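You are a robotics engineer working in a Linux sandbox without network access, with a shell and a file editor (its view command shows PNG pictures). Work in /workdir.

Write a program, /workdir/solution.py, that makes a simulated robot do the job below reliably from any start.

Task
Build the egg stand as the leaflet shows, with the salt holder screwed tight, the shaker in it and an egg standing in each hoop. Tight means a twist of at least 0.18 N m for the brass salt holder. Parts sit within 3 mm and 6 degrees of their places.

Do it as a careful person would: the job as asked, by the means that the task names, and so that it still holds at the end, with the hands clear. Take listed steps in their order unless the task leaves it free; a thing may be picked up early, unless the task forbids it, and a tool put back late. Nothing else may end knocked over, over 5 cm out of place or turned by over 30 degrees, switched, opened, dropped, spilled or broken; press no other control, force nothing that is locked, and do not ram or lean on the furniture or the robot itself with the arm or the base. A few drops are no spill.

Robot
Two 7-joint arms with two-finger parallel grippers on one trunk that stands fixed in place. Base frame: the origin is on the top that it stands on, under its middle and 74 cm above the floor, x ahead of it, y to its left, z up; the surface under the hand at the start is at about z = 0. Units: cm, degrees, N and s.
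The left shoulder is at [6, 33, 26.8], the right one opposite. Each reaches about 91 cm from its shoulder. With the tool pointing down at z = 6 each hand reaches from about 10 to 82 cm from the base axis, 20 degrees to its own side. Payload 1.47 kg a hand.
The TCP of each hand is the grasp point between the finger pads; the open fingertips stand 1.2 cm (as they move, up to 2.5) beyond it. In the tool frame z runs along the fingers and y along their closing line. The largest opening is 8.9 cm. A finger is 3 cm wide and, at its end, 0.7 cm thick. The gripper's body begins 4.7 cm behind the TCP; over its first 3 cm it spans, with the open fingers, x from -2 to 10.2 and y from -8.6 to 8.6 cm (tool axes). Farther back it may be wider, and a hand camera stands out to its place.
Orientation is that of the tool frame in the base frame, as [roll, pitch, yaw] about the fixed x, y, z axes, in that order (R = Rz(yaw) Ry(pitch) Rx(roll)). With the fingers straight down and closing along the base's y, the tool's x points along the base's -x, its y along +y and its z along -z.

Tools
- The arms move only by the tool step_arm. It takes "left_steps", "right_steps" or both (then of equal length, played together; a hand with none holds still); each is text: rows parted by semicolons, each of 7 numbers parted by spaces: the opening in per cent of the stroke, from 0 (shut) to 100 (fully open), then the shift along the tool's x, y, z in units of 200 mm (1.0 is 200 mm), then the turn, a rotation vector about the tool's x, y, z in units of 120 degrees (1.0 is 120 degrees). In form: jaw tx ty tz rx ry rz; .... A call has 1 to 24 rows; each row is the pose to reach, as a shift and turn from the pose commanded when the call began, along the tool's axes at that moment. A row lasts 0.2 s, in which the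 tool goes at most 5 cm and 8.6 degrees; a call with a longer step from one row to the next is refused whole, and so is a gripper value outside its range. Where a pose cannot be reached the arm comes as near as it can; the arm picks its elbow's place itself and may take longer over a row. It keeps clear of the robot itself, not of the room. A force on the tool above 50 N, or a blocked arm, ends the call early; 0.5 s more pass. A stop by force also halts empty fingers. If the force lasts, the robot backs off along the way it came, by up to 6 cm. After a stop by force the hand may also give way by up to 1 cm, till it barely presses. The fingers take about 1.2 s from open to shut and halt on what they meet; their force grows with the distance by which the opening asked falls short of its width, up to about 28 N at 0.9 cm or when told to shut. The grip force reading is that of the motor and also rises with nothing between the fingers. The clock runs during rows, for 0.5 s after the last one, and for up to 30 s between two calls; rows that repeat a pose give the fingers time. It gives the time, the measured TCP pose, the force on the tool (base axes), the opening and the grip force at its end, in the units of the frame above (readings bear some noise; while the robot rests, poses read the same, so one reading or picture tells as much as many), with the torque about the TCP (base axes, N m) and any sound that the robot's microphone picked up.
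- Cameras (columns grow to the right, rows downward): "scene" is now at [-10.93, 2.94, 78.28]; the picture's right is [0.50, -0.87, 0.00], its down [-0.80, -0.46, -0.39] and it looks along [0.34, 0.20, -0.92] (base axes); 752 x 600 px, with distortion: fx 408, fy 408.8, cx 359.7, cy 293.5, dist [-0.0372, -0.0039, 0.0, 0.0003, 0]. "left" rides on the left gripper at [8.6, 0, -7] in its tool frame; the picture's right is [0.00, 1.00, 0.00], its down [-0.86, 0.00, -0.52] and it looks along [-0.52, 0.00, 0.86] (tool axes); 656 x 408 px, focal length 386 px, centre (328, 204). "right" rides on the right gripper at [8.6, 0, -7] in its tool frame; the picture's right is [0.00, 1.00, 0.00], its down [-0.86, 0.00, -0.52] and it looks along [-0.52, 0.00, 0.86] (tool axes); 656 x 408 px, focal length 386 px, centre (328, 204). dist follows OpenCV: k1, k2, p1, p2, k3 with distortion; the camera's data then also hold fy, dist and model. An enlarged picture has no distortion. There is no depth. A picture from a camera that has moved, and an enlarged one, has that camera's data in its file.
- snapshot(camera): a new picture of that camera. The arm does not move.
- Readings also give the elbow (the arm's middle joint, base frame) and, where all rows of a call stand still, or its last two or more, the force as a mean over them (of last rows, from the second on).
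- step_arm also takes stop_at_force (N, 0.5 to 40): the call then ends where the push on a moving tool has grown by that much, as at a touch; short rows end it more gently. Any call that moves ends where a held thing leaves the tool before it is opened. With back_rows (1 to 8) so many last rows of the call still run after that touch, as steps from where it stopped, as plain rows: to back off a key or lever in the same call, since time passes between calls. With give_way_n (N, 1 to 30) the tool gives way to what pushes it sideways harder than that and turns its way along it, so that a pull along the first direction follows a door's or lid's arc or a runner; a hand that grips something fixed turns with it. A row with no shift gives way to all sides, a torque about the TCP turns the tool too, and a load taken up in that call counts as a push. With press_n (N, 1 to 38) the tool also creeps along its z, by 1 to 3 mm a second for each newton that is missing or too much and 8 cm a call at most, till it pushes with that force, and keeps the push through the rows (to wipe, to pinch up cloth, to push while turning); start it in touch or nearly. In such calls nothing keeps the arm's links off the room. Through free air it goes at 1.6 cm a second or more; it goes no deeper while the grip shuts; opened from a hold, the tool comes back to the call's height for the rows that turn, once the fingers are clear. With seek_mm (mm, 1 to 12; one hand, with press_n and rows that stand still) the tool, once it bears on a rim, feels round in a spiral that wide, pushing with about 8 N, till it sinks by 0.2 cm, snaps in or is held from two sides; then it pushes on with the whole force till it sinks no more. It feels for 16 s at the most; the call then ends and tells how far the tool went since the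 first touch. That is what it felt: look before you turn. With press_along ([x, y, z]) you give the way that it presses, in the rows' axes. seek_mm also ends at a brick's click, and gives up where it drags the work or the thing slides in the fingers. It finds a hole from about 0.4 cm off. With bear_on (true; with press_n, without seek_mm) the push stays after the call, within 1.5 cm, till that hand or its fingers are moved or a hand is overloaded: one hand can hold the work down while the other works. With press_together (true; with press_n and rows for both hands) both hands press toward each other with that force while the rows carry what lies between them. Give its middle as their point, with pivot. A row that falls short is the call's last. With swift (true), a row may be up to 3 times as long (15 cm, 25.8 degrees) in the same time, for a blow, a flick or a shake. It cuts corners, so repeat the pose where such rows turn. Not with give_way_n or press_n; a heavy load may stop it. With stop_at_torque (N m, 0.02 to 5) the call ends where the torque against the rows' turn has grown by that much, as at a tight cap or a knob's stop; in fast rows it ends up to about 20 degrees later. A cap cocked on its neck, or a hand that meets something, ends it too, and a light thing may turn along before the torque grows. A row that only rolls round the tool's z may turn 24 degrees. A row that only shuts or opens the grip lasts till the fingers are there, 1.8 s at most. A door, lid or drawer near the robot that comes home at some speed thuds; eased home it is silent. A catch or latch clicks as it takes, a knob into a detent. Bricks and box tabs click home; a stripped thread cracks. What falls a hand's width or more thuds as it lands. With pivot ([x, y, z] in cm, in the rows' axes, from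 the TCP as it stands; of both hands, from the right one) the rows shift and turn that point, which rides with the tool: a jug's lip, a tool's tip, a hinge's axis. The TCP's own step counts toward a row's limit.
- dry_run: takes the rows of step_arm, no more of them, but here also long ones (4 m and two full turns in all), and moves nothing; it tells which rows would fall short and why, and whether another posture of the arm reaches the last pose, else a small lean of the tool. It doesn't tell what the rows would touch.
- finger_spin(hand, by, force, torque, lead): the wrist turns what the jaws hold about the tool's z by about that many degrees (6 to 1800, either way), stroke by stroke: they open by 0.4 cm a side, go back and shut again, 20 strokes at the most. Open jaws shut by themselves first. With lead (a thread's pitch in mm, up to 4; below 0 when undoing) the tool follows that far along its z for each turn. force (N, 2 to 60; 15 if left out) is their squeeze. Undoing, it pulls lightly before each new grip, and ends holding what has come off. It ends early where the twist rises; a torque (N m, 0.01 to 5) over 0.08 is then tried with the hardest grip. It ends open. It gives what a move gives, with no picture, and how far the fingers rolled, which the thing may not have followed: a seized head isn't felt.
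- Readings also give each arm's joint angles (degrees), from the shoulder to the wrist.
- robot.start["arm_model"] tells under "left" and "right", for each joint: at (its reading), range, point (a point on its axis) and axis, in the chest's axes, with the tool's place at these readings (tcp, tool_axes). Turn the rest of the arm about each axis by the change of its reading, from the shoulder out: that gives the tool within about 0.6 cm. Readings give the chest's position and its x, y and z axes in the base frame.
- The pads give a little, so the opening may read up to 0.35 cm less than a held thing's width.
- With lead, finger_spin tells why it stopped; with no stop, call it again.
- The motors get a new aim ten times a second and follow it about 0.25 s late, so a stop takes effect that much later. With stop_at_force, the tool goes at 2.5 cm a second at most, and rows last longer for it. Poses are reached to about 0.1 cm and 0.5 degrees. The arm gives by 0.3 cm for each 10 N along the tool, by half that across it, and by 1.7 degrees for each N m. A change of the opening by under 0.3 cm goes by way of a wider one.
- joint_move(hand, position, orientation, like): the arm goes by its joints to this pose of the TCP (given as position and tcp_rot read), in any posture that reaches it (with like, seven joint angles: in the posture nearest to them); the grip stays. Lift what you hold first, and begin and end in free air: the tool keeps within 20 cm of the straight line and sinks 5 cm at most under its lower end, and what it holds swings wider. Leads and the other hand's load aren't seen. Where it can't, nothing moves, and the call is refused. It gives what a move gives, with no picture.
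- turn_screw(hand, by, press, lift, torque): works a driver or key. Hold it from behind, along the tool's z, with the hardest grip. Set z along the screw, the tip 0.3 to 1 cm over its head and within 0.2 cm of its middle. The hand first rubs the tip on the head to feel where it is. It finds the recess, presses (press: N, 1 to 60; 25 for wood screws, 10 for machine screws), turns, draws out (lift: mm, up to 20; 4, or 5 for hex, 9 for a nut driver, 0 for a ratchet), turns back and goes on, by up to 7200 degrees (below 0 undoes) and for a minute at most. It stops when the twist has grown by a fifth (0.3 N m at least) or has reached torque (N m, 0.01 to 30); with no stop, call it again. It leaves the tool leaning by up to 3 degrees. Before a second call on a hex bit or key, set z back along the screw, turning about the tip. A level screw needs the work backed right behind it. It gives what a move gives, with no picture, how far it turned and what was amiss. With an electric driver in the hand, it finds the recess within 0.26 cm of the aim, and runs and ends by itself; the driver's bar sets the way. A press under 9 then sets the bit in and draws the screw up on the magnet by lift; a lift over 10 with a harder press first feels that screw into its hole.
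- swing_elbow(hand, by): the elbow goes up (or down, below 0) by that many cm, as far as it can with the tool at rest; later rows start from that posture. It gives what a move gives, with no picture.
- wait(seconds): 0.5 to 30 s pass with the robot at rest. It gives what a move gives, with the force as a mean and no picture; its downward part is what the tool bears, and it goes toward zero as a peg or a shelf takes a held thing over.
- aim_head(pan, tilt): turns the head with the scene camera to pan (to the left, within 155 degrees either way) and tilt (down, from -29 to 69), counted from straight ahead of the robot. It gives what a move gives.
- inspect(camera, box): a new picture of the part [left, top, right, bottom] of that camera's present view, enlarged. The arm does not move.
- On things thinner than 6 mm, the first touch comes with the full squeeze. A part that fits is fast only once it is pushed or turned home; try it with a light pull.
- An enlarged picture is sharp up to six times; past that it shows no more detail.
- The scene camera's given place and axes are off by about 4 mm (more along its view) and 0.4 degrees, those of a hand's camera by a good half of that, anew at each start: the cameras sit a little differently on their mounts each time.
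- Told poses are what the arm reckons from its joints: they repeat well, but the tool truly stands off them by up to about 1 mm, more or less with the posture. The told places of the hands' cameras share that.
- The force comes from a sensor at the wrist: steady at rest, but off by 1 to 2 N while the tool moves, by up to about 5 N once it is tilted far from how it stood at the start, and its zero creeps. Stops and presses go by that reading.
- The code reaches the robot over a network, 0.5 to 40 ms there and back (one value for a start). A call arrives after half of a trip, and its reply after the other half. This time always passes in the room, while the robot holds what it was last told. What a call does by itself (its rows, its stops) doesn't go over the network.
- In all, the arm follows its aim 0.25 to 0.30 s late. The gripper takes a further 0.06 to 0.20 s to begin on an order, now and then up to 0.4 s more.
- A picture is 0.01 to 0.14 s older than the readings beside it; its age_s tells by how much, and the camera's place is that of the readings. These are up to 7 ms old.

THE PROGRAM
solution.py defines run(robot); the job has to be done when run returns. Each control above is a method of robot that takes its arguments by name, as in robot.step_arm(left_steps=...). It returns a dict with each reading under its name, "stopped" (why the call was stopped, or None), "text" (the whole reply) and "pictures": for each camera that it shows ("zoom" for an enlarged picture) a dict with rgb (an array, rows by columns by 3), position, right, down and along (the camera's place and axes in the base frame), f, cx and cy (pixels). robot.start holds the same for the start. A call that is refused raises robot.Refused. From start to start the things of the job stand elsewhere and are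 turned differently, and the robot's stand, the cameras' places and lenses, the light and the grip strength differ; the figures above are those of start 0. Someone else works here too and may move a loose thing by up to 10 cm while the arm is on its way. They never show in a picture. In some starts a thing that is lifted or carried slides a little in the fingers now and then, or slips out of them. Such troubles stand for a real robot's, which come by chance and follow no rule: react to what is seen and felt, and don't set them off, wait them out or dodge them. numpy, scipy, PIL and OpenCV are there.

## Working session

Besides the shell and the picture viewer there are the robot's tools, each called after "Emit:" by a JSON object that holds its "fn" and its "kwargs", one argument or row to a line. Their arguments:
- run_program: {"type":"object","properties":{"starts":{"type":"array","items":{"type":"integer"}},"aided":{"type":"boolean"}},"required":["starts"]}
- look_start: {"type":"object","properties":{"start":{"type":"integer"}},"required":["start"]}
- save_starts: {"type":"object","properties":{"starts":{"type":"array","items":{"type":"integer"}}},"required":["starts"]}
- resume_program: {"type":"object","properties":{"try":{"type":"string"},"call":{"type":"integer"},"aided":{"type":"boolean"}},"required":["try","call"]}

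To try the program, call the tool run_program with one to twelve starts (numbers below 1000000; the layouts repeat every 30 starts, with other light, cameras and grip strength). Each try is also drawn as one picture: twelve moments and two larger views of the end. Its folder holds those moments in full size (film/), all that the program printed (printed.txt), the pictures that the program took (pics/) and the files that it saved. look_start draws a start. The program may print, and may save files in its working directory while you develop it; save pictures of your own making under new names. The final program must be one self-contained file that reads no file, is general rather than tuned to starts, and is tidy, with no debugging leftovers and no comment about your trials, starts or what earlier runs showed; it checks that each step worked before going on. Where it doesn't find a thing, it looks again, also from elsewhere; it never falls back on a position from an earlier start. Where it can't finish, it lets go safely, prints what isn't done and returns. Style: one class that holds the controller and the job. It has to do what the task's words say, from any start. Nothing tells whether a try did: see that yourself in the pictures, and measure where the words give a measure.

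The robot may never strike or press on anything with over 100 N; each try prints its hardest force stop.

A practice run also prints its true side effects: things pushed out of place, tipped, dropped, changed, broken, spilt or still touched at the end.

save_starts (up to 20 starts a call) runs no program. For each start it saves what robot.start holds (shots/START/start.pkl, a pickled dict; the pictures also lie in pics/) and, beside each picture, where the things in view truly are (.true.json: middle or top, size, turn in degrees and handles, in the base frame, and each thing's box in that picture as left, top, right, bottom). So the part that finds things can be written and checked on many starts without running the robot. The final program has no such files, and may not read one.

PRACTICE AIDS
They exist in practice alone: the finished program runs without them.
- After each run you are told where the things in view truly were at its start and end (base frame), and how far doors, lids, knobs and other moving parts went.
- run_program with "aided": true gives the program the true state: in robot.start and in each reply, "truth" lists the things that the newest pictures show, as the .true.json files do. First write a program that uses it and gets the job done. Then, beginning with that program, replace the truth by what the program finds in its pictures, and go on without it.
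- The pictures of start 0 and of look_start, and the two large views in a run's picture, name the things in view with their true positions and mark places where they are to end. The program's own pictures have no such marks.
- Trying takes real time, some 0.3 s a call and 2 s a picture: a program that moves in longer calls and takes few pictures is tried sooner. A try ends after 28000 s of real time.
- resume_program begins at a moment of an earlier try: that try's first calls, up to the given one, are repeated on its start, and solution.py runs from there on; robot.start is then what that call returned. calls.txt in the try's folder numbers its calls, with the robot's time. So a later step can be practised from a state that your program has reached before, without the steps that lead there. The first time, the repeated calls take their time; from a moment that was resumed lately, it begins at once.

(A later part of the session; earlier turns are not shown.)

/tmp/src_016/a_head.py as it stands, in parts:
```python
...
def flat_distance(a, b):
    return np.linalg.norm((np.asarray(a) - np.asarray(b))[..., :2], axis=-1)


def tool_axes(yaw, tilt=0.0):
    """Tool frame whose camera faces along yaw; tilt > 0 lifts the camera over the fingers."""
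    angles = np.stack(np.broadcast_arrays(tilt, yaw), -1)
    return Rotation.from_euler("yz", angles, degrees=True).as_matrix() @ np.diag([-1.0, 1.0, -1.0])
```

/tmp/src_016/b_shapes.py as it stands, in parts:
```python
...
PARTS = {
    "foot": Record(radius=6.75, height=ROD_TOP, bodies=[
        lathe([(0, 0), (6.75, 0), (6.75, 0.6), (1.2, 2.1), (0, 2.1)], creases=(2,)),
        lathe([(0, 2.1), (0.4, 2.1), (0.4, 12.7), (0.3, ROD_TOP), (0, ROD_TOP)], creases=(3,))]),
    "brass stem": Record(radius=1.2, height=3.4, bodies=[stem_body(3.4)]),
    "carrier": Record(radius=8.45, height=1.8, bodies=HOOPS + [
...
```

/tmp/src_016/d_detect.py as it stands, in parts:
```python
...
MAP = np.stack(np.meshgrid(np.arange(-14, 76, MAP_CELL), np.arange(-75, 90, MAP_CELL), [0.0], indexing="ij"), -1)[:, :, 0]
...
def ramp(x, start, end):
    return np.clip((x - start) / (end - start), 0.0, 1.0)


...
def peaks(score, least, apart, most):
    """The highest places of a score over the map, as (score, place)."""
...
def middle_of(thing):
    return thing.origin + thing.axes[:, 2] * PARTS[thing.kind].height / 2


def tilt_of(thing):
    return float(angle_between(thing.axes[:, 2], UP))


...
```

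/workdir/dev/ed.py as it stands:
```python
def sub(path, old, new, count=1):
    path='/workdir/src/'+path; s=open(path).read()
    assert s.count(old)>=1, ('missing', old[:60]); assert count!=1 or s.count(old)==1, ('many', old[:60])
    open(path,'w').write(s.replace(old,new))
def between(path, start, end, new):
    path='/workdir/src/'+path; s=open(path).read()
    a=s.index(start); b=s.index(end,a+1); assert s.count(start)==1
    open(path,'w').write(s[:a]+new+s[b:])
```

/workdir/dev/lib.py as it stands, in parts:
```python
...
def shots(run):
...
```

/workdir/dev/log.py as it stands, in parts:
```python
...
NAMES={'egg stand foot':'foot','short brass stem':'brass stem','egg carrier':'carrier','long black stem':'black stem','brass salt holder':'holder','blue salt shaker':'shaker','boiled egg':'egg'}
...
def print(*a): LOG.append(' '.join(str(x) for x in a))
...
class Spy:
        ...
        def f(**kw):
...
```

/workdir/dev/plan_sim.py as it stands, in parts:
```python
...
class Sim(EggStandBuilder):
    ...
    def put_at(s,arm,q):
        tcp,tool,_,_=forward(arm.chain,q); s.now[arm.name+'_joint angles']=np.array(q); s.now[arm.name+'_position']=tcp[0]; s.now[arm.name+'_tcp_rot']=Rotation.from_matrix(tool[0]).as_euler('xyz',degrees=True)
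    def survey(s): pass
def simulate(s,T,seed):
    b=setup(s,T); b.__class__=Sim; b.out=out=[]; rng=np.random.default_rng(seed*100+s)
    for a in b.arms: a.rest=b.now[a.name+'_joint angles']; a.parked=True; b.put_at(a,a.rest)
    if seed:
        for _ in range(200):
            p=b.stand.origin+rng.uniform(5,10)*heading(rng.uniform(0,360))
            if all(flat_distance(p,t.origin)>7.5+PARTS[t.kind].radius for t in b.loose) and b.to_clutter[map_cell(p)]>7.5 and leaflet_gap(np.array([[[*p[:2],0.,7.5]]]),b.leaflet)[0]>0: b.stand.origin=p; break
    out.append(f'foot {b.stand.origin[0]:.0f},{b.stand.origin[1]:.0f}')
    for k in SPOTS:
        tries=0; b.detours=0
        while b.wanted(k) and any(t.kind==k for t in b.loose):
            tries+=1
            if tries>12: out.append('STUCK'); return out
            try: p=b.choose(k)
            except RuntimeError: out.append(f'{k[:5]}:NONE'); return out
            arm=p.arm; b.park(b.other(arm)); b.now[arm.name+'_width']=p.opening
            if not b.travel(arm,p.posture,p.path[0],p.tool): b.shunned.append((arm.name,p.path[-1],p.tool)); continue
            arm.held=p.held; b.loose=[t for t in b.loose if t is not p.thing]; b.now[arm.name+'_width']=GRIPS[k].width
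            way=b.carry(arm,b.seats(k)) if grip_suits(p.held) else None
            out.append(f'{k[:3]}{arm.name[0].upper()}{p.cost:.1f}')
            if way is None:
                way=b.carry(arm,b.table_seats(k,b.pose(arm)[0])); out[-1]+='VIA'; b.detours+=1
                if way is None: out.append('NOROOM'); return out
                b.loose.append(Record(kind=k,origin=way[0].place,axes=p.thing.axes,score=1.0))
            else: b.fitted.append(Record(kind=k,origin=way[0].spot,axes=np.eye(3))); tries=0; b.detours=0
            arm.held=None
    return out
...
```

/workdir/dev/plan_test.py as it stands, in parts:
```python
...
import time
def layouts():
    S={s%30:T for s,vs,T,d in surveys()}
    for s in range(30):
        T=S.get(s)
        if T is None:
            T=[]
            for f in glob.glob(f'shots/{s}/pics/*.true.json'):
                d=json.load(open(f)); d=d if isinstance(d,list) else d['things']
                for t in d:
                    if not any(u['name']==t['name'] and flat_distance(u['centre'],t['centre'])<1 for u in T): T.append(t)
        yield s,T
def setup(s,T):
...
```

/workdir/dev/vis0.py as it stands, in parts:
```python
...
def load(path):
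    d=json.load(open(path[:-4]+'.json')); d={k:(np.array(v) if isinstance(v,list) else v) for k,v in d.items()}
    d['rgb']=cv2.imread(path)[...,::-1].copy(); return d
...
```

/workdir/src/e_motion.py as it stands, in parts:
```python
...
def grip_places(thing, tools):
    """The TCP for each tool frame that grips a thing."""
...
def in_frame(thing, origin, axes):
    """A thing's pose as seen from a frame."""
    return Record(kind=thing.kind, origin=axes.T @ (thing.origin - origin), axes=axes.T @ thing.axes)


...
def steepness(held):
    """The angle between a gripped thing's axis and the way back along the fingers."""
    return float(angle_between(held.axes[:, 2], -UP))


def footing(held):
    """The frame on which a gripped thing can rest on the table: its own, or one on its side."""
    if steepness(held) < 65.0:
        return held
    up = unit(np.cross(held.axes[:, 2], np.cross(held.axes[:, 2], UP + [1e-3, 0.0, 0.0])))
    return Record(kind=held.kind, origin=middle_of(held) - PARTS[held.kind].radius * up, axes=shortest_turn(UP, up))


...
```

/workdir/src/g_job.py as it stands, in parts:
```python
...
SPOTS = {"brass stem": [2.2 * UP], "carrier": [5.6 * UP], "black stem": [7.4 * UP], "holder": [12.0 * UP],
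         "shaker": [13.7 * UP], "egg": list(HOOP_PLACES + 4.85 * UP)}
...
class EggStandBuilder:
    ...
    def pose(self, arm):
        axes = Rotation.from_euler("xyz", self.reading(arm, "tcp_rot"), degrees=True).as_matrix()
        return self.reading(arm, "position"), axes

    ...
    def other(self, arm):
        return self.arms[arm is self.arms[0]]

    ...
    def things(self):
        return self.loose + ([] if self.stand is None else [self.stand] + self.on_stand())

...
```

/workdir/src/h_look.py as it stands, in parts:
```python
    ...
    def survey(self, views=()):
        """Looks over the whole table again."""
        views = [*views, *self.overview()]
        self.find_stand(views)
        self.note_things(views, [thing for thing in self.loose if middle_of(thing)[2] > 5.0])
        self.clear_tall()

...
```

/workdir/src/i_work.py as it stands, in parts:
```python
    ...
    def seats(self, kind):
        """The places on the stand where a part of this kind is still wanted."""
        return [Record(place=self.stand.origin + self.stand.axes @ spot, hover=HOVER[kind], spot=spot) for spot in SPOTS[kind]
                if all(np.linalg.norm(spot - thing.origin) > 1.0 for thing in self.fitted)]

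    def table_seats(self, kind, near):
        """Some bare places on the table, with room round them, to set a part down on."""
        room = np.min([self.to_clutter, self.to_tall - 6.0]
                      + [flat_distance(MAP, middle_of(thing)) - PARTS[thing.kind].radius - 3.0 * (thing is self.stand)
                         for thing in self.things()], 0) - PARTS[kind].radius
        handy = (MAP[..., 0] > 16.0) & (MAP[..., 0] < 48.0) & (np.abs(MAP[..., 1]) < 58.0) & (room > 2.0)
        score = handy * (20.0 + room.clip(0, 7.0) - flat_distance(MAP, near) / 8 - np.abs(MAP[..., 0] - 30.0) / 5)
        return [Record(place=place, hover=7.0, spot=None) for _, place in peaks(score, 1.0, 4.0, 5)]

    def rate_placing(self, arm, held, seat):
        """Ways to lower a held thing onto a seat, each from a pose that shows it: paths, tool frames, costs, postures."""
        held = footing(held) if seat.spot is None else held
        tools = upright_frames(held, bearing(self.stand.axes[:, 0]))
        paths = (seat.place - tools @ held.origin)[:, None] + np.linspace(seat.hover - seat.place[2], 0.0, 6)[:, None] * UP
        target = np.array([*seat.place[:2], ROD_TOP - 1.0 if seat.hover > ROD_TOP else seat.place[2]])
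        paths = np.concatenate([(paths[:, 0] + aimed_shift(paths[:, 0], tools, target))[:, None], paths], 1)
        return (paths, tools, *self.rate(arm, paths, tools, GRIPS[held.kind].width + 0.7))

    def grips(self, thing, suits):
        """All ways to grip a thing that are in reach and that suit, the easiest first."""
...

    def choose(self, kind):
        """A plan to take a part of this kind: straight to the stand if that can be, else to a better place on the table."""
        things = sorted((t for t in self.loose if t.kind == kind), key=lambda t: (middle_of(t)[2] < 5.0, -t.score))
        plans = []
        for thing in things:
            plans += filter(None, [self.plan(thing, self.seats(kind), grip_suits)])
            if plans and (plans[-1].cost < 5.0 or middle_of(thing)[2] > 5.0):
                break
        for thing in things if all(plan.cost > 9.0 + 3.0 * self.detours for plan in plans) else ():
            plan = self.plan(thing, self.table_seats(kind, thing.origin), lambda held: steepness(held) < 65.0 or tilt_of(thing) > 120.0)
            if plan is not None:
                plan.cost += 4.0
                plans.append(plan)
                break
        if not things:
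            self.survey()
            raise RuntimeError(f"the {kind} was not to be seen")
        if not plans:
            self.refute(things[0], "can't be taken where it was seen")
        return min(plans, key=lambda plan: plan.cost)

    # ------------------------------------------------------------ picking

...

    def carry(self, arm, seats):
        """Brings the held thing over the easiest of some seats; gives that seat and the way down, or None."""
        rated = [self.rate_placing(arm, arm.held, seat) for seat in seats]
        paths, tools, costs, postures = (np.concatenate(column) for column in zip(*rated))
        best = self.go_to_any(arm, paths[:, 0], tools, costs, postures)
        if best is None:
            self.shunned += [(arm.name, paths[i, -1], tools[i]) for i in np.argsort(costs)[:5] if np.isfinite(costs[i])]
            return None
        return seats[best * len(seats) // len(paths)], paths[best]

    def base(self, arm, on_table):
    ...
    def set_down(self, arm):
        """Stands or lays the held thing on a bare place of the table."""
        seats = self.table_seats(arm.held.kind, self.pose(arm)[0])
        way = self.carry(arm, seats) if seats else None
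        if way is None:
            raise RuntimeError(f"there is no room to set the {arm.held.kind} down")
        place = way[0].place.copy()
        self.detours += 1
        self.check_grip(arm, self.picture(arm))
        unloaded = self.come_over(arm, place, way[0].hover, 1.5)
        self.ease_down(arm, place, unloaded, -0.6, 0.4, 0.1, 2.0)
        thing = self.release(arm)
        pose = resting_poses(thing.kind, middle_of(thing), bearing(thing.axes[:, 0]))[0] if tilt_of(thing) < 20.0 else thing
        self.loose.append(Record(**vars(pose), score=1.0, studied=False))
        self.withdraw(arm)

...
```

```bash
cd /workdir && export OMP_NUM_THREADS=1; (timeout 575 python3 dev/plan_sim.py 0 > /tmp/ps0.txt 2>&1 & timeout 575 python3 dev/plan_sim.py 1 > /tmp/ps1.txt 2>&1; wait); cat /tmp/ps0.txt /tmp/ps1.txt | sed 's/egg//g'
```

```text
0 0 39s foot 24,10 braR3.3 carR2.8 blaR1.9 holL3.1 shaL2.6 R3.3 noway R3.4 R2.6 L4.1 L5.9 L8.5
1 0 20s foot 29,16 braR3.3 carR1.2 blaL3.2 holR7.3VIA holR1.3 shaR3.6 R2.7 L3.2 L3.2 R2.3 R2.5 L6.6
2 0 19s foot 35,18 braR2.8 carR1.7 blaL2.6 holL1.7 shaR2.1 R3.1 R1.7 R2.6 L3.1 L4.0 L6.4
3 0 18s foot 35,-3 braR3.0 carL1.5 blaL1.6 holL0.5 shaR1.5 R1.9 R2.6 R1.9 R3.2 L2.2 L2.9
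4 0 27s foot 35,18 braL3.4 carR2.0 blaR1.8 holL2.6 shaR1.5 L2.1 R3.5 R1.9 L3.3 L4.7 L9.0
5 0 20s foot 34,-6 braL3.3 carL0.8 blaR2.1 holL1.2 shaL1.3 L2.8 L1.9 R2.4 R2.4 R2.8 R2.8
6 0 26s foot 34,27 braR2.9 carR0.9 blaR0.7 holR1.9 shaL2.6 R2.2 L2.9 L2.7 L3.3 L3.8 R7.8VIA R2.7
7 0 20s foot 32,0 braR2.9 carL1.7 blaL0.8 holR1.2 shaR0.8 R1.6 R2.6 R3.6 L2.1 L1.8 L4.1
8 0 22s foot 38,18 braR2.9 carR1.1 blaR0.7 holL2.0 shaR3.4 R1.7 R1.7 R1.8 L2.9 L4.0 L5.1
9 0 26s foot 29,14 braL3.9 carL2.6 blaR2.4 holL7.1VIA holL2.1 shaL2.4 R2.5 R3.0 R3.3 L3.3 R4.4 R2.7
10 0 24s foot 40,27 braR2.9 carR0.9 blaR1.0 holR1.5 shaR0.9 R2.7 R1.6 L2.3 L2.4 R4.1 L5.2
11 0 21s foot 38,5 braL2.9 carL1.0 blaL1.5 holR1.2 shaR1.7 L2.1 R2.4 R2.0 R2.3 L2.8 R3.0
12 0 19s foot 37,-12 braL3.0 carR3.0 blaL1.4 holL0.5 shaL1.2 L1.6 R2.2 R2.4 L2.2 L2.3 L3.2
13 0 15s foot 34,28 braR2.9 carR0.9 blaR1.7 holR1.1 R2.4 L2.7 L2.5 L3.6
14 0 23s foot 38,7 braR2.9 carL1.7 holL0.8 shaR1.5 R2.8 L2.4 L2.4 R2.2 R3.6 R2.9
15 0 28s foot 32,-16 carR4.2 blaL1.4 holL0.5 shaL0.8 R2.7 L3.4 R2.8 L2.9 R3.6 L2.9
16 0 18s foot 38,5 braR3.7 carL1.6 blaL1.5 shaR1.4 R1.6 L2.4 L1.8 L1.6 R3.4
17 0 17s foot 39,28 braR3.0 carR0.9 blaR1.2 holL2.6 shaR1.5 R4.9 L4.0 L2.4 R2.9 L3.7 L3.9
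18 0 26s foot 39,-2 braL3.0 carL0.8 blaL1.5 holL6.0VIA holL0.5 shaR1.5 L2.2 L1.6 R2.2 L2.8 R2.9 R7.2VIA :NONE
19 0 23s foot 31,-11 braL2.9 carL1.2 blaL0.7 holL5.9VIA holL0.6 shaR2.4 R1.8 L2.3 R2.9 L2.6 L2.7 L2.4
20 0 18s foot 42,5 braR3.3 carL1.5 blaR1.5 holL1.2 R1.9 R2.9 R0.9 R1.0 R1.9 L2.2
21 0 25s foot 42,-15 braL2.9 carL1.1 blaL0.7 shaL0.8 L2.4 L1.6 L1.7 L1.9 L2.4 R3.0
22 0 24s foot 35,-14 braR3.0 carL1.7 blaL0.9 holL0.6 shaL1.1 L1.6 R2.3 L2.3 L3.1 L2.6 L2.5
23 0 22s foot 37,13 braL2.8 carL1.7 blaR1.3 holL2.1 shaR2.0 R2.3 L2.1 R2.7 L2.5 R2.9
24 0 19s foot 35,24 braL3.3 carR1.5 blaR0.8 holL2.5 shaR1.5 R2.5 R1.6 L2.4 R3.6 L3.6
0 1 32s foot 31,11 braR3.0 carL2.8 blaR2.4 holL2.7 shaL2.3 R2.2 noway R3.2 R2.3 L3.9 L5.4 L8.6
1 1 30s foot 21,11 braR3.3 carR1.2 blaL3.4 holR7.0VIA holR0.6 shaR3.7 R1.6 L2.9 L2.6 R2.6 R2.5 L5.7
2 1 18s foot 30,15 braR2.9 carR1.7 blaL3.0 holL2.0 shaR2.1 R3.3 R1.8 R2.3 L2.8 L4.0 L7.3
3 1 19s foot 27,0 braR3.8 carL2.0 blaL1.6 holL0.9 shaR1.6 R1.9 L3.6 L2.2 R3.5 R2.5 L3.2
4 1 24s foot 39,22 braL3.4 carL1.9 blaR2.4 holL2.4 shaR1.5 L2.1 R3.5 R2.0 L3.3 L7.1 L8.9
5 1 18s foot 42,-6 braL3.3 carL0.9 blaR2.1 holL1.2 shaL1.3 L2.9 L1.9 R2.2 R2.2 R2.5 R2.4
6 1 21s foot 29,28 braR2.9 carR0.9 blaR0.7 holR1.8 shaL3.3 R2.6 L3.3 L3.4 L3.9 L5.0 L9.3
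7 1 18s foot 24,1 braR2.9 carL2.3 blaL1.5 holR1.6 shaR1.1 R1.6 R2.6 R3.5 L2.1 L2.3 L4.5
8 1 27s foot 34,23 braR2.9 carR1.1 blaR0.7 holL2.5 shaR3.8 R3.9 R2.3 R1.8 L3.2 L3.9 L7.3VIA R5.4
9 1 27s foot 31,6 braL3.9 carL1.5 blaL1.9 holL6.6VIA holL1.1 shaL2.4 R2.3 R3.2 R3.4 L3.2 R3.8 R2.3
10 1 24s foot 41,34 braR2.9 carL2.4 blaR2.1 holL3.7 shaR2.2 R1.6 L2.1 L2.0 R3.9 L5.1 L8.1
11 1 18s foot 41,10 braL2.9 carL1.1 blaL1.5 holR1.2 shaR1.7 L2.1 R2.4 R1.8 R2.3 L2.8 R3.0
12 1 23s foot 42,-11 braL3.0 carR2.7 blaL1.3 holL0.5 shaL1.2 L1.6 R2.2 R2.0 L2.9 L2.6 L3.3
13 1 15s foot 37,32 braR2.9 carR1.1 blaR1.7 holL5.6 R2.9 L2.4 L2.5 L2.7
14 1 20s foot 43,14 braR2.9 carL1.7 holL0.8 shaR1.5 R2.8 L2.4 L2.3 R2.2 R3.1 R2.5
15 1 28s foot 35,-12 carR3.5 blaL1.3 holL0.5 shaL0.8 R2.5 L3.4 R2.4 L3.0 R3.1 R3.1
16 1 21s foot 42,1 braR3.6 carL1.5 blaL1.5 shaR1.4 R1.6 L2.4 L1.7 L1.6 R3.5
17 1 25s foot 44,36 braR3.0 carL2.0 blaL2.8 holL1.4 shaR2.9 R3.8 L4.0 L1.9 R3.4 L2.3 L3.1
18 1 29s foot 44,-7 braL2.9 carL0.9 blaL1.5 holL6.0VIA holL0.5 shaR1.5 L2.2 L1.6 R2.2 L2.8 R2.9 R6.5
19 1 31s foot 35,-15 braL2.9 carL1.1 blaL1.2 holL5.9VIA holL0.5 shaR2.4 R2.0 L2.3 R2.8 L2.5 L2.9 L2.3
20 1 20s foot 39,-0 braR3.3 carL1.5 blaR1.7 holL1.2 R1.9 R2.9 R0.9 R1.1 R1.3 L2.2
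21 1 26s foot 44,-21 braL2.9 carL1.1 blaL0.7 shaL0.8 L2.4 L1.6 L1.7 R2.3 R2.3 R3.2
22 1 24s foot 26,-15 braL3.0 carL1.2 blaL0.9 holL1.1 shaL3.7 L2.6 L2.5 L1.9 L3.5 L3.2 L2.3
23 1 23s foot 44,8 braL2.8 carL0.9 blaR1.3 holL1.5 shaR2.0 R1.6 L2.1 R2.7 L2.3 L2.7
```

```bash
cd /workdir && python3 - <<'EOF'
s=open('/workdir/dev/plan_test.py').read()
s=s.replace("""    for s in range(30):
        T=S.get(s)
""","""    for f in sorted(glob.glob('/workdir/runs/*/shots.pkl')):
        n=int(f.split('start')[-1].split('/')[0])%30
        if n in S: continue
        T=[]
        for d in pickle.load(open(f,'rb'))[:13]:
            for t in d['truth'] or []:
                if not any(u['name']==t['name'] and flat_distance(u['centre'],t['centre'])<1 for u in T): T.append(t)
        if T: S[n]=T
    for s in range(30):
        T=S.get(s)
""").replace("def layouts():","def layouts():\n    if not os.path.exists('/tmp/layouts.pkl'): pickle.dump(list(layouts_()),open('/tmp/layouts.pkl','wb'))\n    return pickle.load(open('/tmp/layouts.pkl','rb'))\ndef layouts_():")
open('/workdir/dev/plan_test.py','w').write(s)
EOF
cat > dev/t22.py <<'EOF'
exec(open('dev/plan_sim.py').read().split("seeds=[")[0])
L=dict(layouts())
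print({s:sum(t['name'] in NAMES for t in T) for s,T in L.items()})
for s in (18,4,6,0,10,17):
    b=setup(s,L[s]); b.loose=[]
    for a in b.arms: a.rest=b.now[a.name+'_joint angles']
    base=[Record(kind=k,origin=SPOTS[k][0],axes=np.eye(3)) for k in SPOTS if k!='egg']
    print('layout',s,b.stand.origin,'leaflet',b.leaflet.origin)
    th=Record(kind='egg',origin=np.zeros(3),axes=np.eye(3))
    for spot in SPOTS['egg']:
        row=[]
        for full in (1,0):
            b.fitted=base+[Record(kind='egg',origin=p,axes=np.eye(3)) for p in SPOTS['egg'] if p is not spot and full]
            seat=Record(place=b.stand.origin+b.stand.axes@spot,hover=11.5,spot=spot)
            for arm in b.arms:
                row.append(' '.join(f'{min(9.9,b.rate_placing(arm,in_frame(th,grip_places(th,tool_axes(0.,tl)[None])[0],tool_axes(0.,tl)),seat)[2].min()):.1f}' for tl in (-30,-15,0,15,30,45,60)))
        print(seat.place[:2].round(),' | '.join(row).replace('9.9',' - '))
EOF
OMP_NUM_THREADS=1 python3 dev/t22.py
```

```text
{0: 12, 1: 12, 2: 12, 3: 12, 4: 12, 5: 12, 6: 12, 7: 12, 8: 12, 9: 12, 10: 12, 11: 12, 12: 12, 13: 12, 14: 12, 15: 12, 16: 12, 17: 12, 18: 12, 19: 12, 20: 12, 21: 11, 22: 12, 23: 12, 24: 11, 25: 12, 26: 12, 27: 9, 28: 9, 29: 11}
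layout 18 [39.3 -1.6  0. ] leaflet [52.25 -3.    0.  ]
[45. -1.] 2.2 1.4  -  1.5 1.8 2.6  -  | 2.2 1.4  -  1.5 1.8  -   -  | 0.7 0.7  -  0.8 0.9 0.9 1.0 | 0.8 0.7  -  0.8 0.9 0.9 1.0
[42.  4.] 0.9 1.1  -  1.6 1.8 0.9 1.0 | 0.9 1.1  -  1.4 1.7 1.6 3.3 | 0.7 0.7  -  0.9 0.9 0.9 1.0 | 0.8 0.7  -  0.7 0.8 0.8 0.9
[36.  3.] 3.1 1.8  -  1.9 3.1 3.5 4.1 | 1.0 1.1  -  1.5 1.7 0.8 1.6 | 1.0 1.2  -  1.4 1.2 1.0 1.0 | 0.8 0.8  -  0.8 0.8 0.8 1.1
[33. -2.] 1.0 1.4  -  1.4 1.7 0.8 1.7 | 1.8 1.5  -  1.4 2.1 1.7 2.5 | 0.8 0.8  -  0.8 0.8 0.8 1.3 | 0.8 0.9  -  0.9 0.8 0.8 1.2
[37. -7.] 1.0 1.1  -  1.4 1.7 0.9 2.6 | 2.8 1.8  -  2.0 2.8 2.8 3.2 | 0.8 0.8  -  0.8 0.8 0.8 1.1 | 1.0 1.3  -  1.4 1.2 0.9 1.1
[43. -7.] 1.7 1.1  -  1.4 2.0  -   -  | 0.9 1.1  -  1.8 1.8 0.9 1.0 | 0.8 0.7  -  0.7 0.8 0.8 1.1 | 0.7 0.7  -  0.9 1.1 0.9 1.0
layout 4 [35.1 17.6  0. ] leaflet [47.25 22.    0.  ]
[29. 15.] 3.1 2.7  -  2.7 3.1 2.5 3.2 | 1.0 1.2  -  1.5 1.7 1.0 1.9 | 1.5 2.2  -  2.2 1.6 1.5 1.4 | 0.8 0.8  -  0.8 0.9 1.0 1.6
[34. 11.] 0.9 1.5  -  2.8 2.3 0.9 1.2 | 1.0 1.1  -  1.4 1.8 1.2 1.4 | 0.8 0.9  -  1.9 1.3 0.9 1.2 | 0.8 0.7  -  0.8 0.9 0.9 1.0
[40. 14.] 0.9 1.1  -  1.6 2.0 1.5 2.1 | 0.9 1.1  -  1.4 1.8 0.9 1.9 | 0.8 0.7  -  0.7 0.8 0.8 1.1 | 0.8 0.7  -  0.8 0.8 0.9 1.0
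[41. 20.] 1.6 1.4  -  2.5 1.8 1.7 3.7 |  -  1.4  -  1.5 2.3  -   -  | 0.7 0.8  -  1.6 1.3 0.9 1.2 | 1.1 0.8  -  0.8 0.9 1.0 1.9
[36. 24.] 1.9 2.3  -  2.7 2.5 1.6 1.6 |  -  1.5  -  1.5  -   -   -  | 0.8 1.7  -  1.9 1.5 1.3 1.3 | 2.3 0.8  -  0.8 1.7  -   - 
[30. 21.] 6.6 4.9  -  5.1 6.7 6.8 6.9 | 2.3 1.5  -  1.5 2.2  -   -  | 3.3 4.3  -  4.5 3.5 2.5 2.9 | 0.8 0.8  -  0.8 0.8 0.8 0.9
layout 6 [34.2 26.6  0. ] leaflet [52.25 27.    0.  ]
[34. 20.] 1.2 2.1  -  3.9 2.9 1.2 1.2 | 0.9 1.1  -  1.5 1.7 0.9 1.0 | 0.8 1.5  -  2.4 2.2 1.2 1.2 | 0.8 0.7  -  0.8 0.8 0.8 0.9
[40. 24.] 0.9 1.3  -  2.0 2.1 1.3 1.3 | 0.9 1.1  -  1.4 1.8 0.9 1.0 | 0.7 0.9  -  1.3 0.8 0.9 1.1 | 0.8 0.7  -  0.8 0.8 0.9 1.0
[40. 30.] 0.9 1.6  -  2.8 2.1 1.2 1.3 |  -   -   -   -   -   -   -  | 0.7 1.1  -  1.9 1.4 1.1 1.2 | 1.1  -   -   -  1.1 1.0 1.0
[34. 33.] 2.1 2.6  -  3.2 2.8 2.0 1.8 |  -   -   -   -   -   -   -  | 1.2 2.0  -  2.2 2.2 1.4 1.5 |  -   -   -   -   -   -   - 
[29. 30.] 7.0 5.8  -  5.9  -  6.9 6.6 |  -  1.8  -  1.7  -   -   -  | 3.8 5.2  -  5.4 4.0 2.9 3.0 | 1.2 1.2  -  1.2 1.1 0.9 0.9
[29. 23.] 4.4 4.1  -  4.1 4.3 3.7 3.7 | 1.0 1.2  -  1.5 1.7 0.8 1.1 | 2.1 3.5  -  3.6 2.2 2.2 1.8 | 0.9 0.8  -  0.8 0.8 0.8 1.0
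layout 0 [24.3  9.6  0. ] leaflet [39.051 18.968  0.   ]
[25.  3.] 1.0 1.4  -  2.5 1.7 1.3 1.9 | 2.4 1.7  -  1.8 2.6 2.6 2.8 | 0.8 0.9  -  1.6 1.1 1.3 1.5 | 0.8 1.1  -  1.3 1.0 0.9 1.1
[30.  7.] 0.9 1.3  -  2.0 2.1 1.9 2.5 | 0.9 1.1  -  1.8 1.8 0.9 1.4 | 0.8 0.9  -  1.4 0.9 1.0 1.4 | 0.8 0.7  -  0.9 1.1 0.9 1.0
[30. 13.] 1.7 2.2  -  3.6 2.8 1.4 3.5 | 0.9 1.1  -  1.5 1.8  -   -  | 1.1 1.5  -  2.2 2.1 1.4 2.6 | 0.8 0.7  -  0.8 0.9 1.0 1.9
[24. 16.] 4.8 4.3  -  4.5 5.0 4.2 4.5 | 1.1 1.3  -  1.5 2.5  -   -  | 2.3 3.7  -  3.9 2.6 2.5 2.2 | 0.8 0.8  -  0.8 1.2 1.0  - 
[19. 13.] 6.1 5.2  -  5.1 6.1 6.3 5.5 | 2.0 1.6  -  1.6 2.7  -   -  | 3.7 4.6  -  4.6 3.2 4.3 4.5 | 1.9 1.2  -  0.8 1.8 3.4 5.4
[19.  6.] 2.4 2.4  -  3.3 2.6 3.3 6.7 | 4.0 1.9  -  1.5 3.3 4.3 6.3 | 0.9 1.8  -  2.0 2.1 2.2 1.5 | 1.8 1.3  -  1.0 1.8 3.2 3.4
layout 10 [40.2 27.3  0. ] leaflet [50.851 26.632  0.   ]
[39. 33.] 1.7 2.0  -  2.4 2.3 1.4 1.3 |  -   -   -   -   -   -   -  | 0.8 1.4  -  1.7 1.2 1.2 1.3 | 2.2  -   -   -  1.8  -   - 
[34. 29.] 6.2 4.4  -  4.6 6.3 6.4 6.5 | 2.3 1.6  -  1.5 2.0 2.5  -  | 2.9 3.8  -  4.0 3.1 2.3 2.5 | 0.9 0.9  -  0.8 0.8 0.8 0.9
[36. 23.] 2.8 2.5  -  2.5 2.9 2.2 2.5 | 1.0 1.3  -  1.5 1.7 0.8 0.9 | 1.2 1.9  -  2.0 1.3 1.2 1.2 | 0.8 0.8  -  0.8 0.8 0.8 0.9
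[41. 21.] 0.9 1.4  -  2.6 2.1 0.8 1.1 | 0.9 1.1  -  1.4 1.7 0.9 1.0 | 0.7 0.7  -  1.7 1.3 0.8 1.1 | 0.8 0.7  -  0.8 0.8 0.8 0.9
[46. 25.] 2.2 1.5  -  1.4 2.0 2.7  -  | 2.2 1.4  -  1.5 1.8 2.5  -  | 0.8 0.7  -  0.7 0.8 0.8 1.0 | 0.8 0.7  -  0.8 0.8 0.9 1.0
[45. 31.] 0.9 1.0  -  2.3 1.8 1.2 2.2 |  -   -   -   -   -   -   -  | 0.7 0.7  -  1.3 1.1 0.9 1.2 |  -   -   -   -   -  2.0  - 
layout 17 [38.9 27.8  0. ] leaflet [52.25 27.    0.  ]
[35. 33.] 3.3 2.8  -  3.0 3.5 3.0 3.2 |  -  2.0  -  1.5  -   -   -  | 1.5 2.2  -  2.4 1.8 1.5 1.5 | 1.5 1.4  -  1.0 1.4 1.9 1.9
[33. 27.] 6.0 4.5  -  4.5 5.9 5.8 6.0 | 1.0 1.4  -  1.5 1.7 1.6 1.8 | 2.8 4.0  -  4.0 2.8 2.2 2.2 | 0.8 0.8  -  0.8 0.8 0.8 0.9
[36. 22.] 1.7 2.1  -  2.6 2.1 1.2 1.2 | 0.9 1.4  -  1.5 1.7 0.8 1.2 | 0.8 1.5  -  1.5 1.3 1.1 1.1 | 0.8 0.8  -  0.8 0.8 0.8 0.9
[43. 23.] 0.9 1.1  -  2.2 1.7 1.1 1.1 | 0.9 1.1  -  1.4 1.8 0.9 1.0 | 0.8 0.7  -  1.3 0.9 0.8 1.1 | 0.8 0.7  -  0.8 0.8 0.9 0.9
[45. 28.] 2.1 1.4  -  1.4 2.1 2.7  -  |  -  1.4  -  1.5  -   -   -  | 0.7 0.7  -  0.9 0.9 0.9 1.1 | 0.8 0.8  -  1.0 0.9 0.9 1.0
[41. 33.] 0.9 1.5  -  3.1 2.3 0.9 1.2 |  -   -   -   -   -   -   -  | 0.7 0.9  -  2.1 1.4 0.9 1.2 |  -   -   -   -   -   -   - 
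```

```bash
cd /workdir && python3 - <<'EOF'
exec(open('dev/ed.py').read())
between('i_work.py','    def table_seats(self','    def rate_placing','''    def table_seats(self, kind):
        """Some bare places on the table to set a part down on, with room round them and handy for both arms."""
        gaps = [flat_distance(MAP, middle_of(thing)) - PARTS[thing.kind].radius - 3.0 * (thing is self.stand)
                for thing in self.things()]
        room = np.min([self.to_clutter, self.to_tall - 6.0, *gaps], 0) - PARTS[kind].radius
        handy = (MAP[..., 0] > 16.0) & (MAP[..., 0] < 48.0) & (np.abs(MAP[..., 1]) < 58.0) & (room > 2.0)
        score = handy * (20.0 + room.clip(0, 7.0) - np.abs(MAP[..., 1]) / 8 - np.abs(MAP[..., 0] - 30.0) / 5)
        return [Record(place=place, hover=7.0, spot=None) for _, place in peaks(score, 1.0, 4.0, 5)]

''')
sub('i_work.py','self.table_seats(kind, thing.origin)','self.table_seats(kind)')
sub('i_work.py','self.table_seats(arm.held.kind, self.pose(arm)[0])','self.table_seats(arm.held.kind)')
between('i_work.py','    def carry(self','        paths, tools, costs, postures = (np.conc','''    def carry(self, arm, seats):
        """Brings the held thing over one of some seats; gives that seat and the way down, or None.

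        Of several hoops it likes those best that the other arm would find hard.
        """
        rated = [self.rate_placing(arm, arm.held, seat) for seat in seats]
        for seat, (_, _, costs, _) in zip(seats, rated):
            if len(seats) > 1 and seat.spot is not None:
                costs -= 0.6 * min(self.rate_placing(self.other(arm), arm.held, seat)[2].min(), 5.0)
''')
EOF
sed -i 's/b.table_seats(k,b.pose(arm)\[0\])/b.table_seats(k)/' dev/plan_sim.py
export OMP_NUM_THREADS=1; (timeout 575 python3 dev/plan_sim.py 0,1 0 2 4 6 8 10 18 25 27 > /tmp/ps0.txt 2>&1 & timeout 575 python3 dev/plan_sim.py 0,1 1 9 13 15 17 24 26 28 29 > /tmp/ps1.txt 2>&1; wait); cat /tmp/ps0.txt /tmp/ps1.txt | sed 's/egg//g'
```

```text
0 0 55s foot 24,10 braR3.3 carR2.8 blaR1.9 holL3.1 shaL2.6 R3.3 noway R3.7 R2.4 L3.9 L4.3 L6.6
0 1 45s foot 31,11 braR3.0 carL2.8 blaR2.4 holL2.7 shaL2.3 R2.2 noway R3.3 R2.3 R3.8 L5.8 L8.3
2 0 26s foot 35,18 braR2.8 carR1.7 blaL2.6 holL1.7 shaR2.1 R3.1 R1.6 R2.8 L2.3 L4.5 L2.6
2 1 28s foot 30,15 braR2.9 carR1.7 blaL3.0 holL2.0 shaR2.1 R3.3 R2.0 R2.1 L2.4 L4.3 L4.0
4 0 37s foot 35,18 braL3.4 carR2.0 blaR1.8 holL2.6 shaR1.5 L2.1 R3.5 R1.9 L2.9 L4.6 L6.0
4 1 44s foot 39,22 braL3.4 carL1.9 blaR2.4 holL2.4 shaR1.5 L2.1 R3.5 R1.7 L3.1 L4.6 L9.2VIA L3.1
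6 0 31s foot 34,27 braR2.9 carR0.9 blaR0.7 holR1.9 shaL2.6 R2.2 L2.9 L2.3 L2.8 L3.2 R4.9
6 1 28s foot 29,28 braR2.9 carR0.9 blaR0.7 holR1.8 shaL3.3 R2.6 L3.3 L2.9 L3.2 L3.9 L9.4
8 0 25s foot 38,18 braR2.9 carR1.1 blaR0.7 holL2.0 shaR3.4 R1.7 R1.7 R1.7 L2.5 L3.3 L4.5
8 1 24s foot 34,23 braR2.9 carR1.1 blaR0.7 holL2.5 shaR3.8 R3.9 R2.2 R1.7 L2.7 L3.7 L4.8
10 0 21s foot 40,27 braR2.9 carR0.9 blaR1.0 holR1.5 shaR0.9 R2.7 R1.6 L2.1 L1.9 R3.8 L7.0
10 1 37s foot 41,34 braR2.9 carL2.4 blaR2.1 holL3.7 shaR2.2 R1.6 L2.1 L2.0 R3.8 L5.0 L5.6
18 0 29s foot 39,-2 braL3.0 carL0.8 blaL1.5 holL6.0VIA holL0.5 shaR1.5 L2.2 L1.8 R2.2 L2.8 R2.8 R4.2
18 1 29s foot 44,-7 braL2.9 carL0.9 blaL1.5 holL6.0VIA holL0.5 shaR1.5 L2.2 L1.6 R2.2 L2.2 R2.8 R3.5
25 0 25s foot 33,-4 braL3.5 carL0.9 blaR1.8 holL1.2 shaL1.8 R2.3 R1.9 R2.1 L3.0 R3.7 L2.8
25 1 24s foot 36,2 braL3.5 carL1.0 blaR1.6 holL1.2 shaL1.8 R2.3 R1.8 R1.7 R2.7 R3.6 L3.0
27 0 18s foot 36,-12 braL2.9 carL0.9 blaL1.5 shaL0.5 L1.6 R2.5 R1.7 R2.1
27 1 20s foot 31,-15 braL3.0 carL0.9 blaL1.5 shaL0.5 L1.6 R2.5 R2.6 L2.3
1 0 30s foot 29,16 braR3.3 carR1.2 blaL3.2 holR7.3VIA holR1.3 shaR3.6 R2.7 L2.6 L2.7 R2.5 R2.4 L4.0
1 1 37s foot 21,11 braR3.3 carR1.2 blaL3.4 holR7.0VIA holR0.6 shaR3.7 R1.6 L2.9 L2.6 R2.6 R2.4 L5.7
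9 0 34s foot 29,14 braL3.9 carL2.6 blaR2.4 holL7.1VIA holL2.1 shaL2.4 R2.5 R3.2 R3.2 L3.8 R4.4 R2.7
9 1 30s foot 31,6 braL3.9 carL1.5 blaL1.9 holL6.6VIA holL1.1 shaL2.3 R2.3 R3.4 R3.1 R3.4 R3.7 R3.0
13 0 27s foot 34,28 braR2.9 carR0.9 blaR1.7 holR1.1 shaR3.5 R2.5 L2.7 R3.5 L4.4 L2.8 L3.5
13 1 28s foot 37,32 braR2.9 carR1.1 blaR1.7 holL5.6 shaR3.9 R2.3 L2.4 R3.4 L4.5 L2.8 L5.0
15 0 31s foot 32,-16 braR4.4 carR3.6 blaL1.4 holL0.5 shaL0.8 R2.7 L3.4 R2.8 L2.9 R3.6 L2.9
15 1 31s foot 35,-12 braR4.3 carR3.2 blaL1.3 holL0.5 shaL0.8 R2.5 L3.4 R2.4 L3.0 R3.1 R3.1
17 0 25s foot 39,28 braR3.0 carR0.9 blaR1.2 holL2.6 shaR1.5 R4.9 L4.0 L2.0 R2.8 L2.7 L3.9
17 1 25s foot 44,36 braR3.0 carL2.0 blaL2.8 holL1.4 shaR2.9 R3.8 L4.0 L1.9 R2.8 L2.7 L2.4
24 0 21s foot 35,24 braL3.3 carR1.5 blaR0.8 holL2.5 shaR1.5 R2.5 R1.6 L2.4 R2.7 L2.9
24 1 21s foot 37,16 braL3.0 carR1.5 blaR0.7 holL1.9 shaR2.0 R1.6 R1.6 L2.1 L2.9 L3.0
26 0 28s foot 39,4 braR3.2 carL1.5 blaR1.9 holL5.9VIA holL0.5 shaL1.7 R2.2 L2.1 R2.3 R1.8 R2.5 R2.3
26 1 29s foot 44,2 braR3.2 carL1.4 blaR1.8 holL5.9VIA holL0.5 shaL1.7 R2.2 L2.1 R2.2 R1.6 R1.9 R2.3
28 0 21s foot 38,7 braR2.9 carL1.7 holL1.2 shaR1.5 L2.3 R2.7 R1.8 L5.7
28 1 21s foot 33,4 braR3.1 carL1.9 holL1.4 shaR1.5 L2.3 R2.7 R1.9 L5.9
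29 0 30s foot 27,-2 braL3.5 carL1.1 blaL2.4 shaL2.3 R3.4 R1.8 L2.3 L2.4 R3.1 L3.1
29 1 31s foot 22,3 braL3.9 carL2.0 blaL2.5 shaL2.4 L1.8 L2.0 R2.2 R2.3 L3.4 :NONE
```

```bash
cd /workdir && cat > dev/t23.py <<'EOF'
exec(open('dev/plan_sim.py').read().split("seeds=[")[0])
def refute(s,thing,why=''):
    print('thing',thing.kind,thing.origin,'stand',s.stand.origin,'grips',len(s.grips(thing,lambda h:True)),'seats',[x.place.round() for x in s.seats(thing.kind)],[x.place for x in s.table_seats(thing.kind)])
    print([(t.kind,t.origin.round()) for t in s.loose])
    raise RuntimeError(why)
Sim.refute=refute
L=dict(layouts()); print(simulate(29,L[29],1))
print([(t['name'],t['centre'],t['size']) for t in L[29] if t['name'] not in NAMES])
EOF
OMP_NUM_THREADS=1 python3 dev/t23.py
```

```text
thing egg [9.2 1.4 0. ] stand [22.152  3.434  0.   ] grips 0 seats [array([28.,  6.,  5.])] [array([ 30., -14.,   0.]), array([40.75, -0.25,  0.  ]), array([30., 34.,  0.])]
[('egg', array([9., 1., 0.]))]
['foot 22,3', 'braL3.9', 'carL2.0', 'blaL2.5', 'shaL2.4', 'eggL1.8', 'eggL2.0', 'eggR2.2', 'eggR2.3', 'eggL3.4', 'egg:NONE']
[('egg stand leaflet', [56.9, -8.0, 13.3], [42.0, 19.3, 26.5]), ('pulp egg flat', [27.0, 18.0, 0.9], [13.6, 20.0, 1.8])]
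```

```bash
cd /workdir && python3 - <<'EOF'
exec(open('dev/ed.py').read())
between('i_work.py','    def choose(self','    # ------------------------------------------------------------ picking','''    def urgency(self, thing):
        """How soon a part should be taken: one that sits badly first, then those that the stand may come to block."""
        if middle_of(thing)[2] > 5.0:
            return 9.0
        return 3.0 * float(ramp(flat_distance(thing.origin, self.stand.origin), 19.0, 14.0)) * (thing.kind == "egg")

    def choose(self, kind):
        """A plan to take a part of this kind: to the stand if that is easy enough, else to a better place on the table."""
        things = sorted((t for t in self.loose if t.kind == kind), key=lambda t: -t.score - self.urgency(t))
        if not things:
            self.survey()
            raise RuntimeError(f"the {kind} was not to be seen")
        plans = []
        for thing in things:
            plans += filter(None, [self.plan(thing, self.seats(kind), grip_suits)])
            if plans and plans[-1].cost < 5.0 + self.urgency(plans[-1].thing):
                return plans[-1]
        for thing in things if all(plan.cost > 9.0 + 3.0 * self.detours for plan in plans) else ():
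            plan = self.plan(thing, self.table_seats(kind), lambda held: can_stand(held) or tilt_of(thing) > 120.0)
            if plan is not None:
                plan.cost += 4.0
                plans.append(plan)
                break
        if not plans:
            self.refute(things[0], "can't be taken where it was seen")
        return min(plans, key=lambda plan: plan.cost)

''')
sub('e_motion.py','''def footing(held):''','''def can_stand(held):
    """Whether a gripped thing can be stood on the table with the hand clear of it."""
    return steepness(held) < 65.0


def footing(held):''')
sub('e_motion.py','''    if steepness(held) < 65.0:
        return held''','''    if can_stand(held):
        return held''')
EOF
OMP_NUM_THREADS=1 python3 dev/t23.py | tail -3
```

```text
['foot 22,3', 'braL3.9', 'carL2.0', 'blaL2.5', 'shaL2.4', 'eggR5.5', 'eggL2.5', 'eggL1.8', 'eggL1.9', 'eggR2.4', 'eggR2.3']
[('egg stand leaflet', [56.9, -8.0, 13.3], [42.0, 19.3, 26.5]), ('pulp egg flat', [27.0, 18.0, 0.9], [13.6, 20.0, 1.8])]
```

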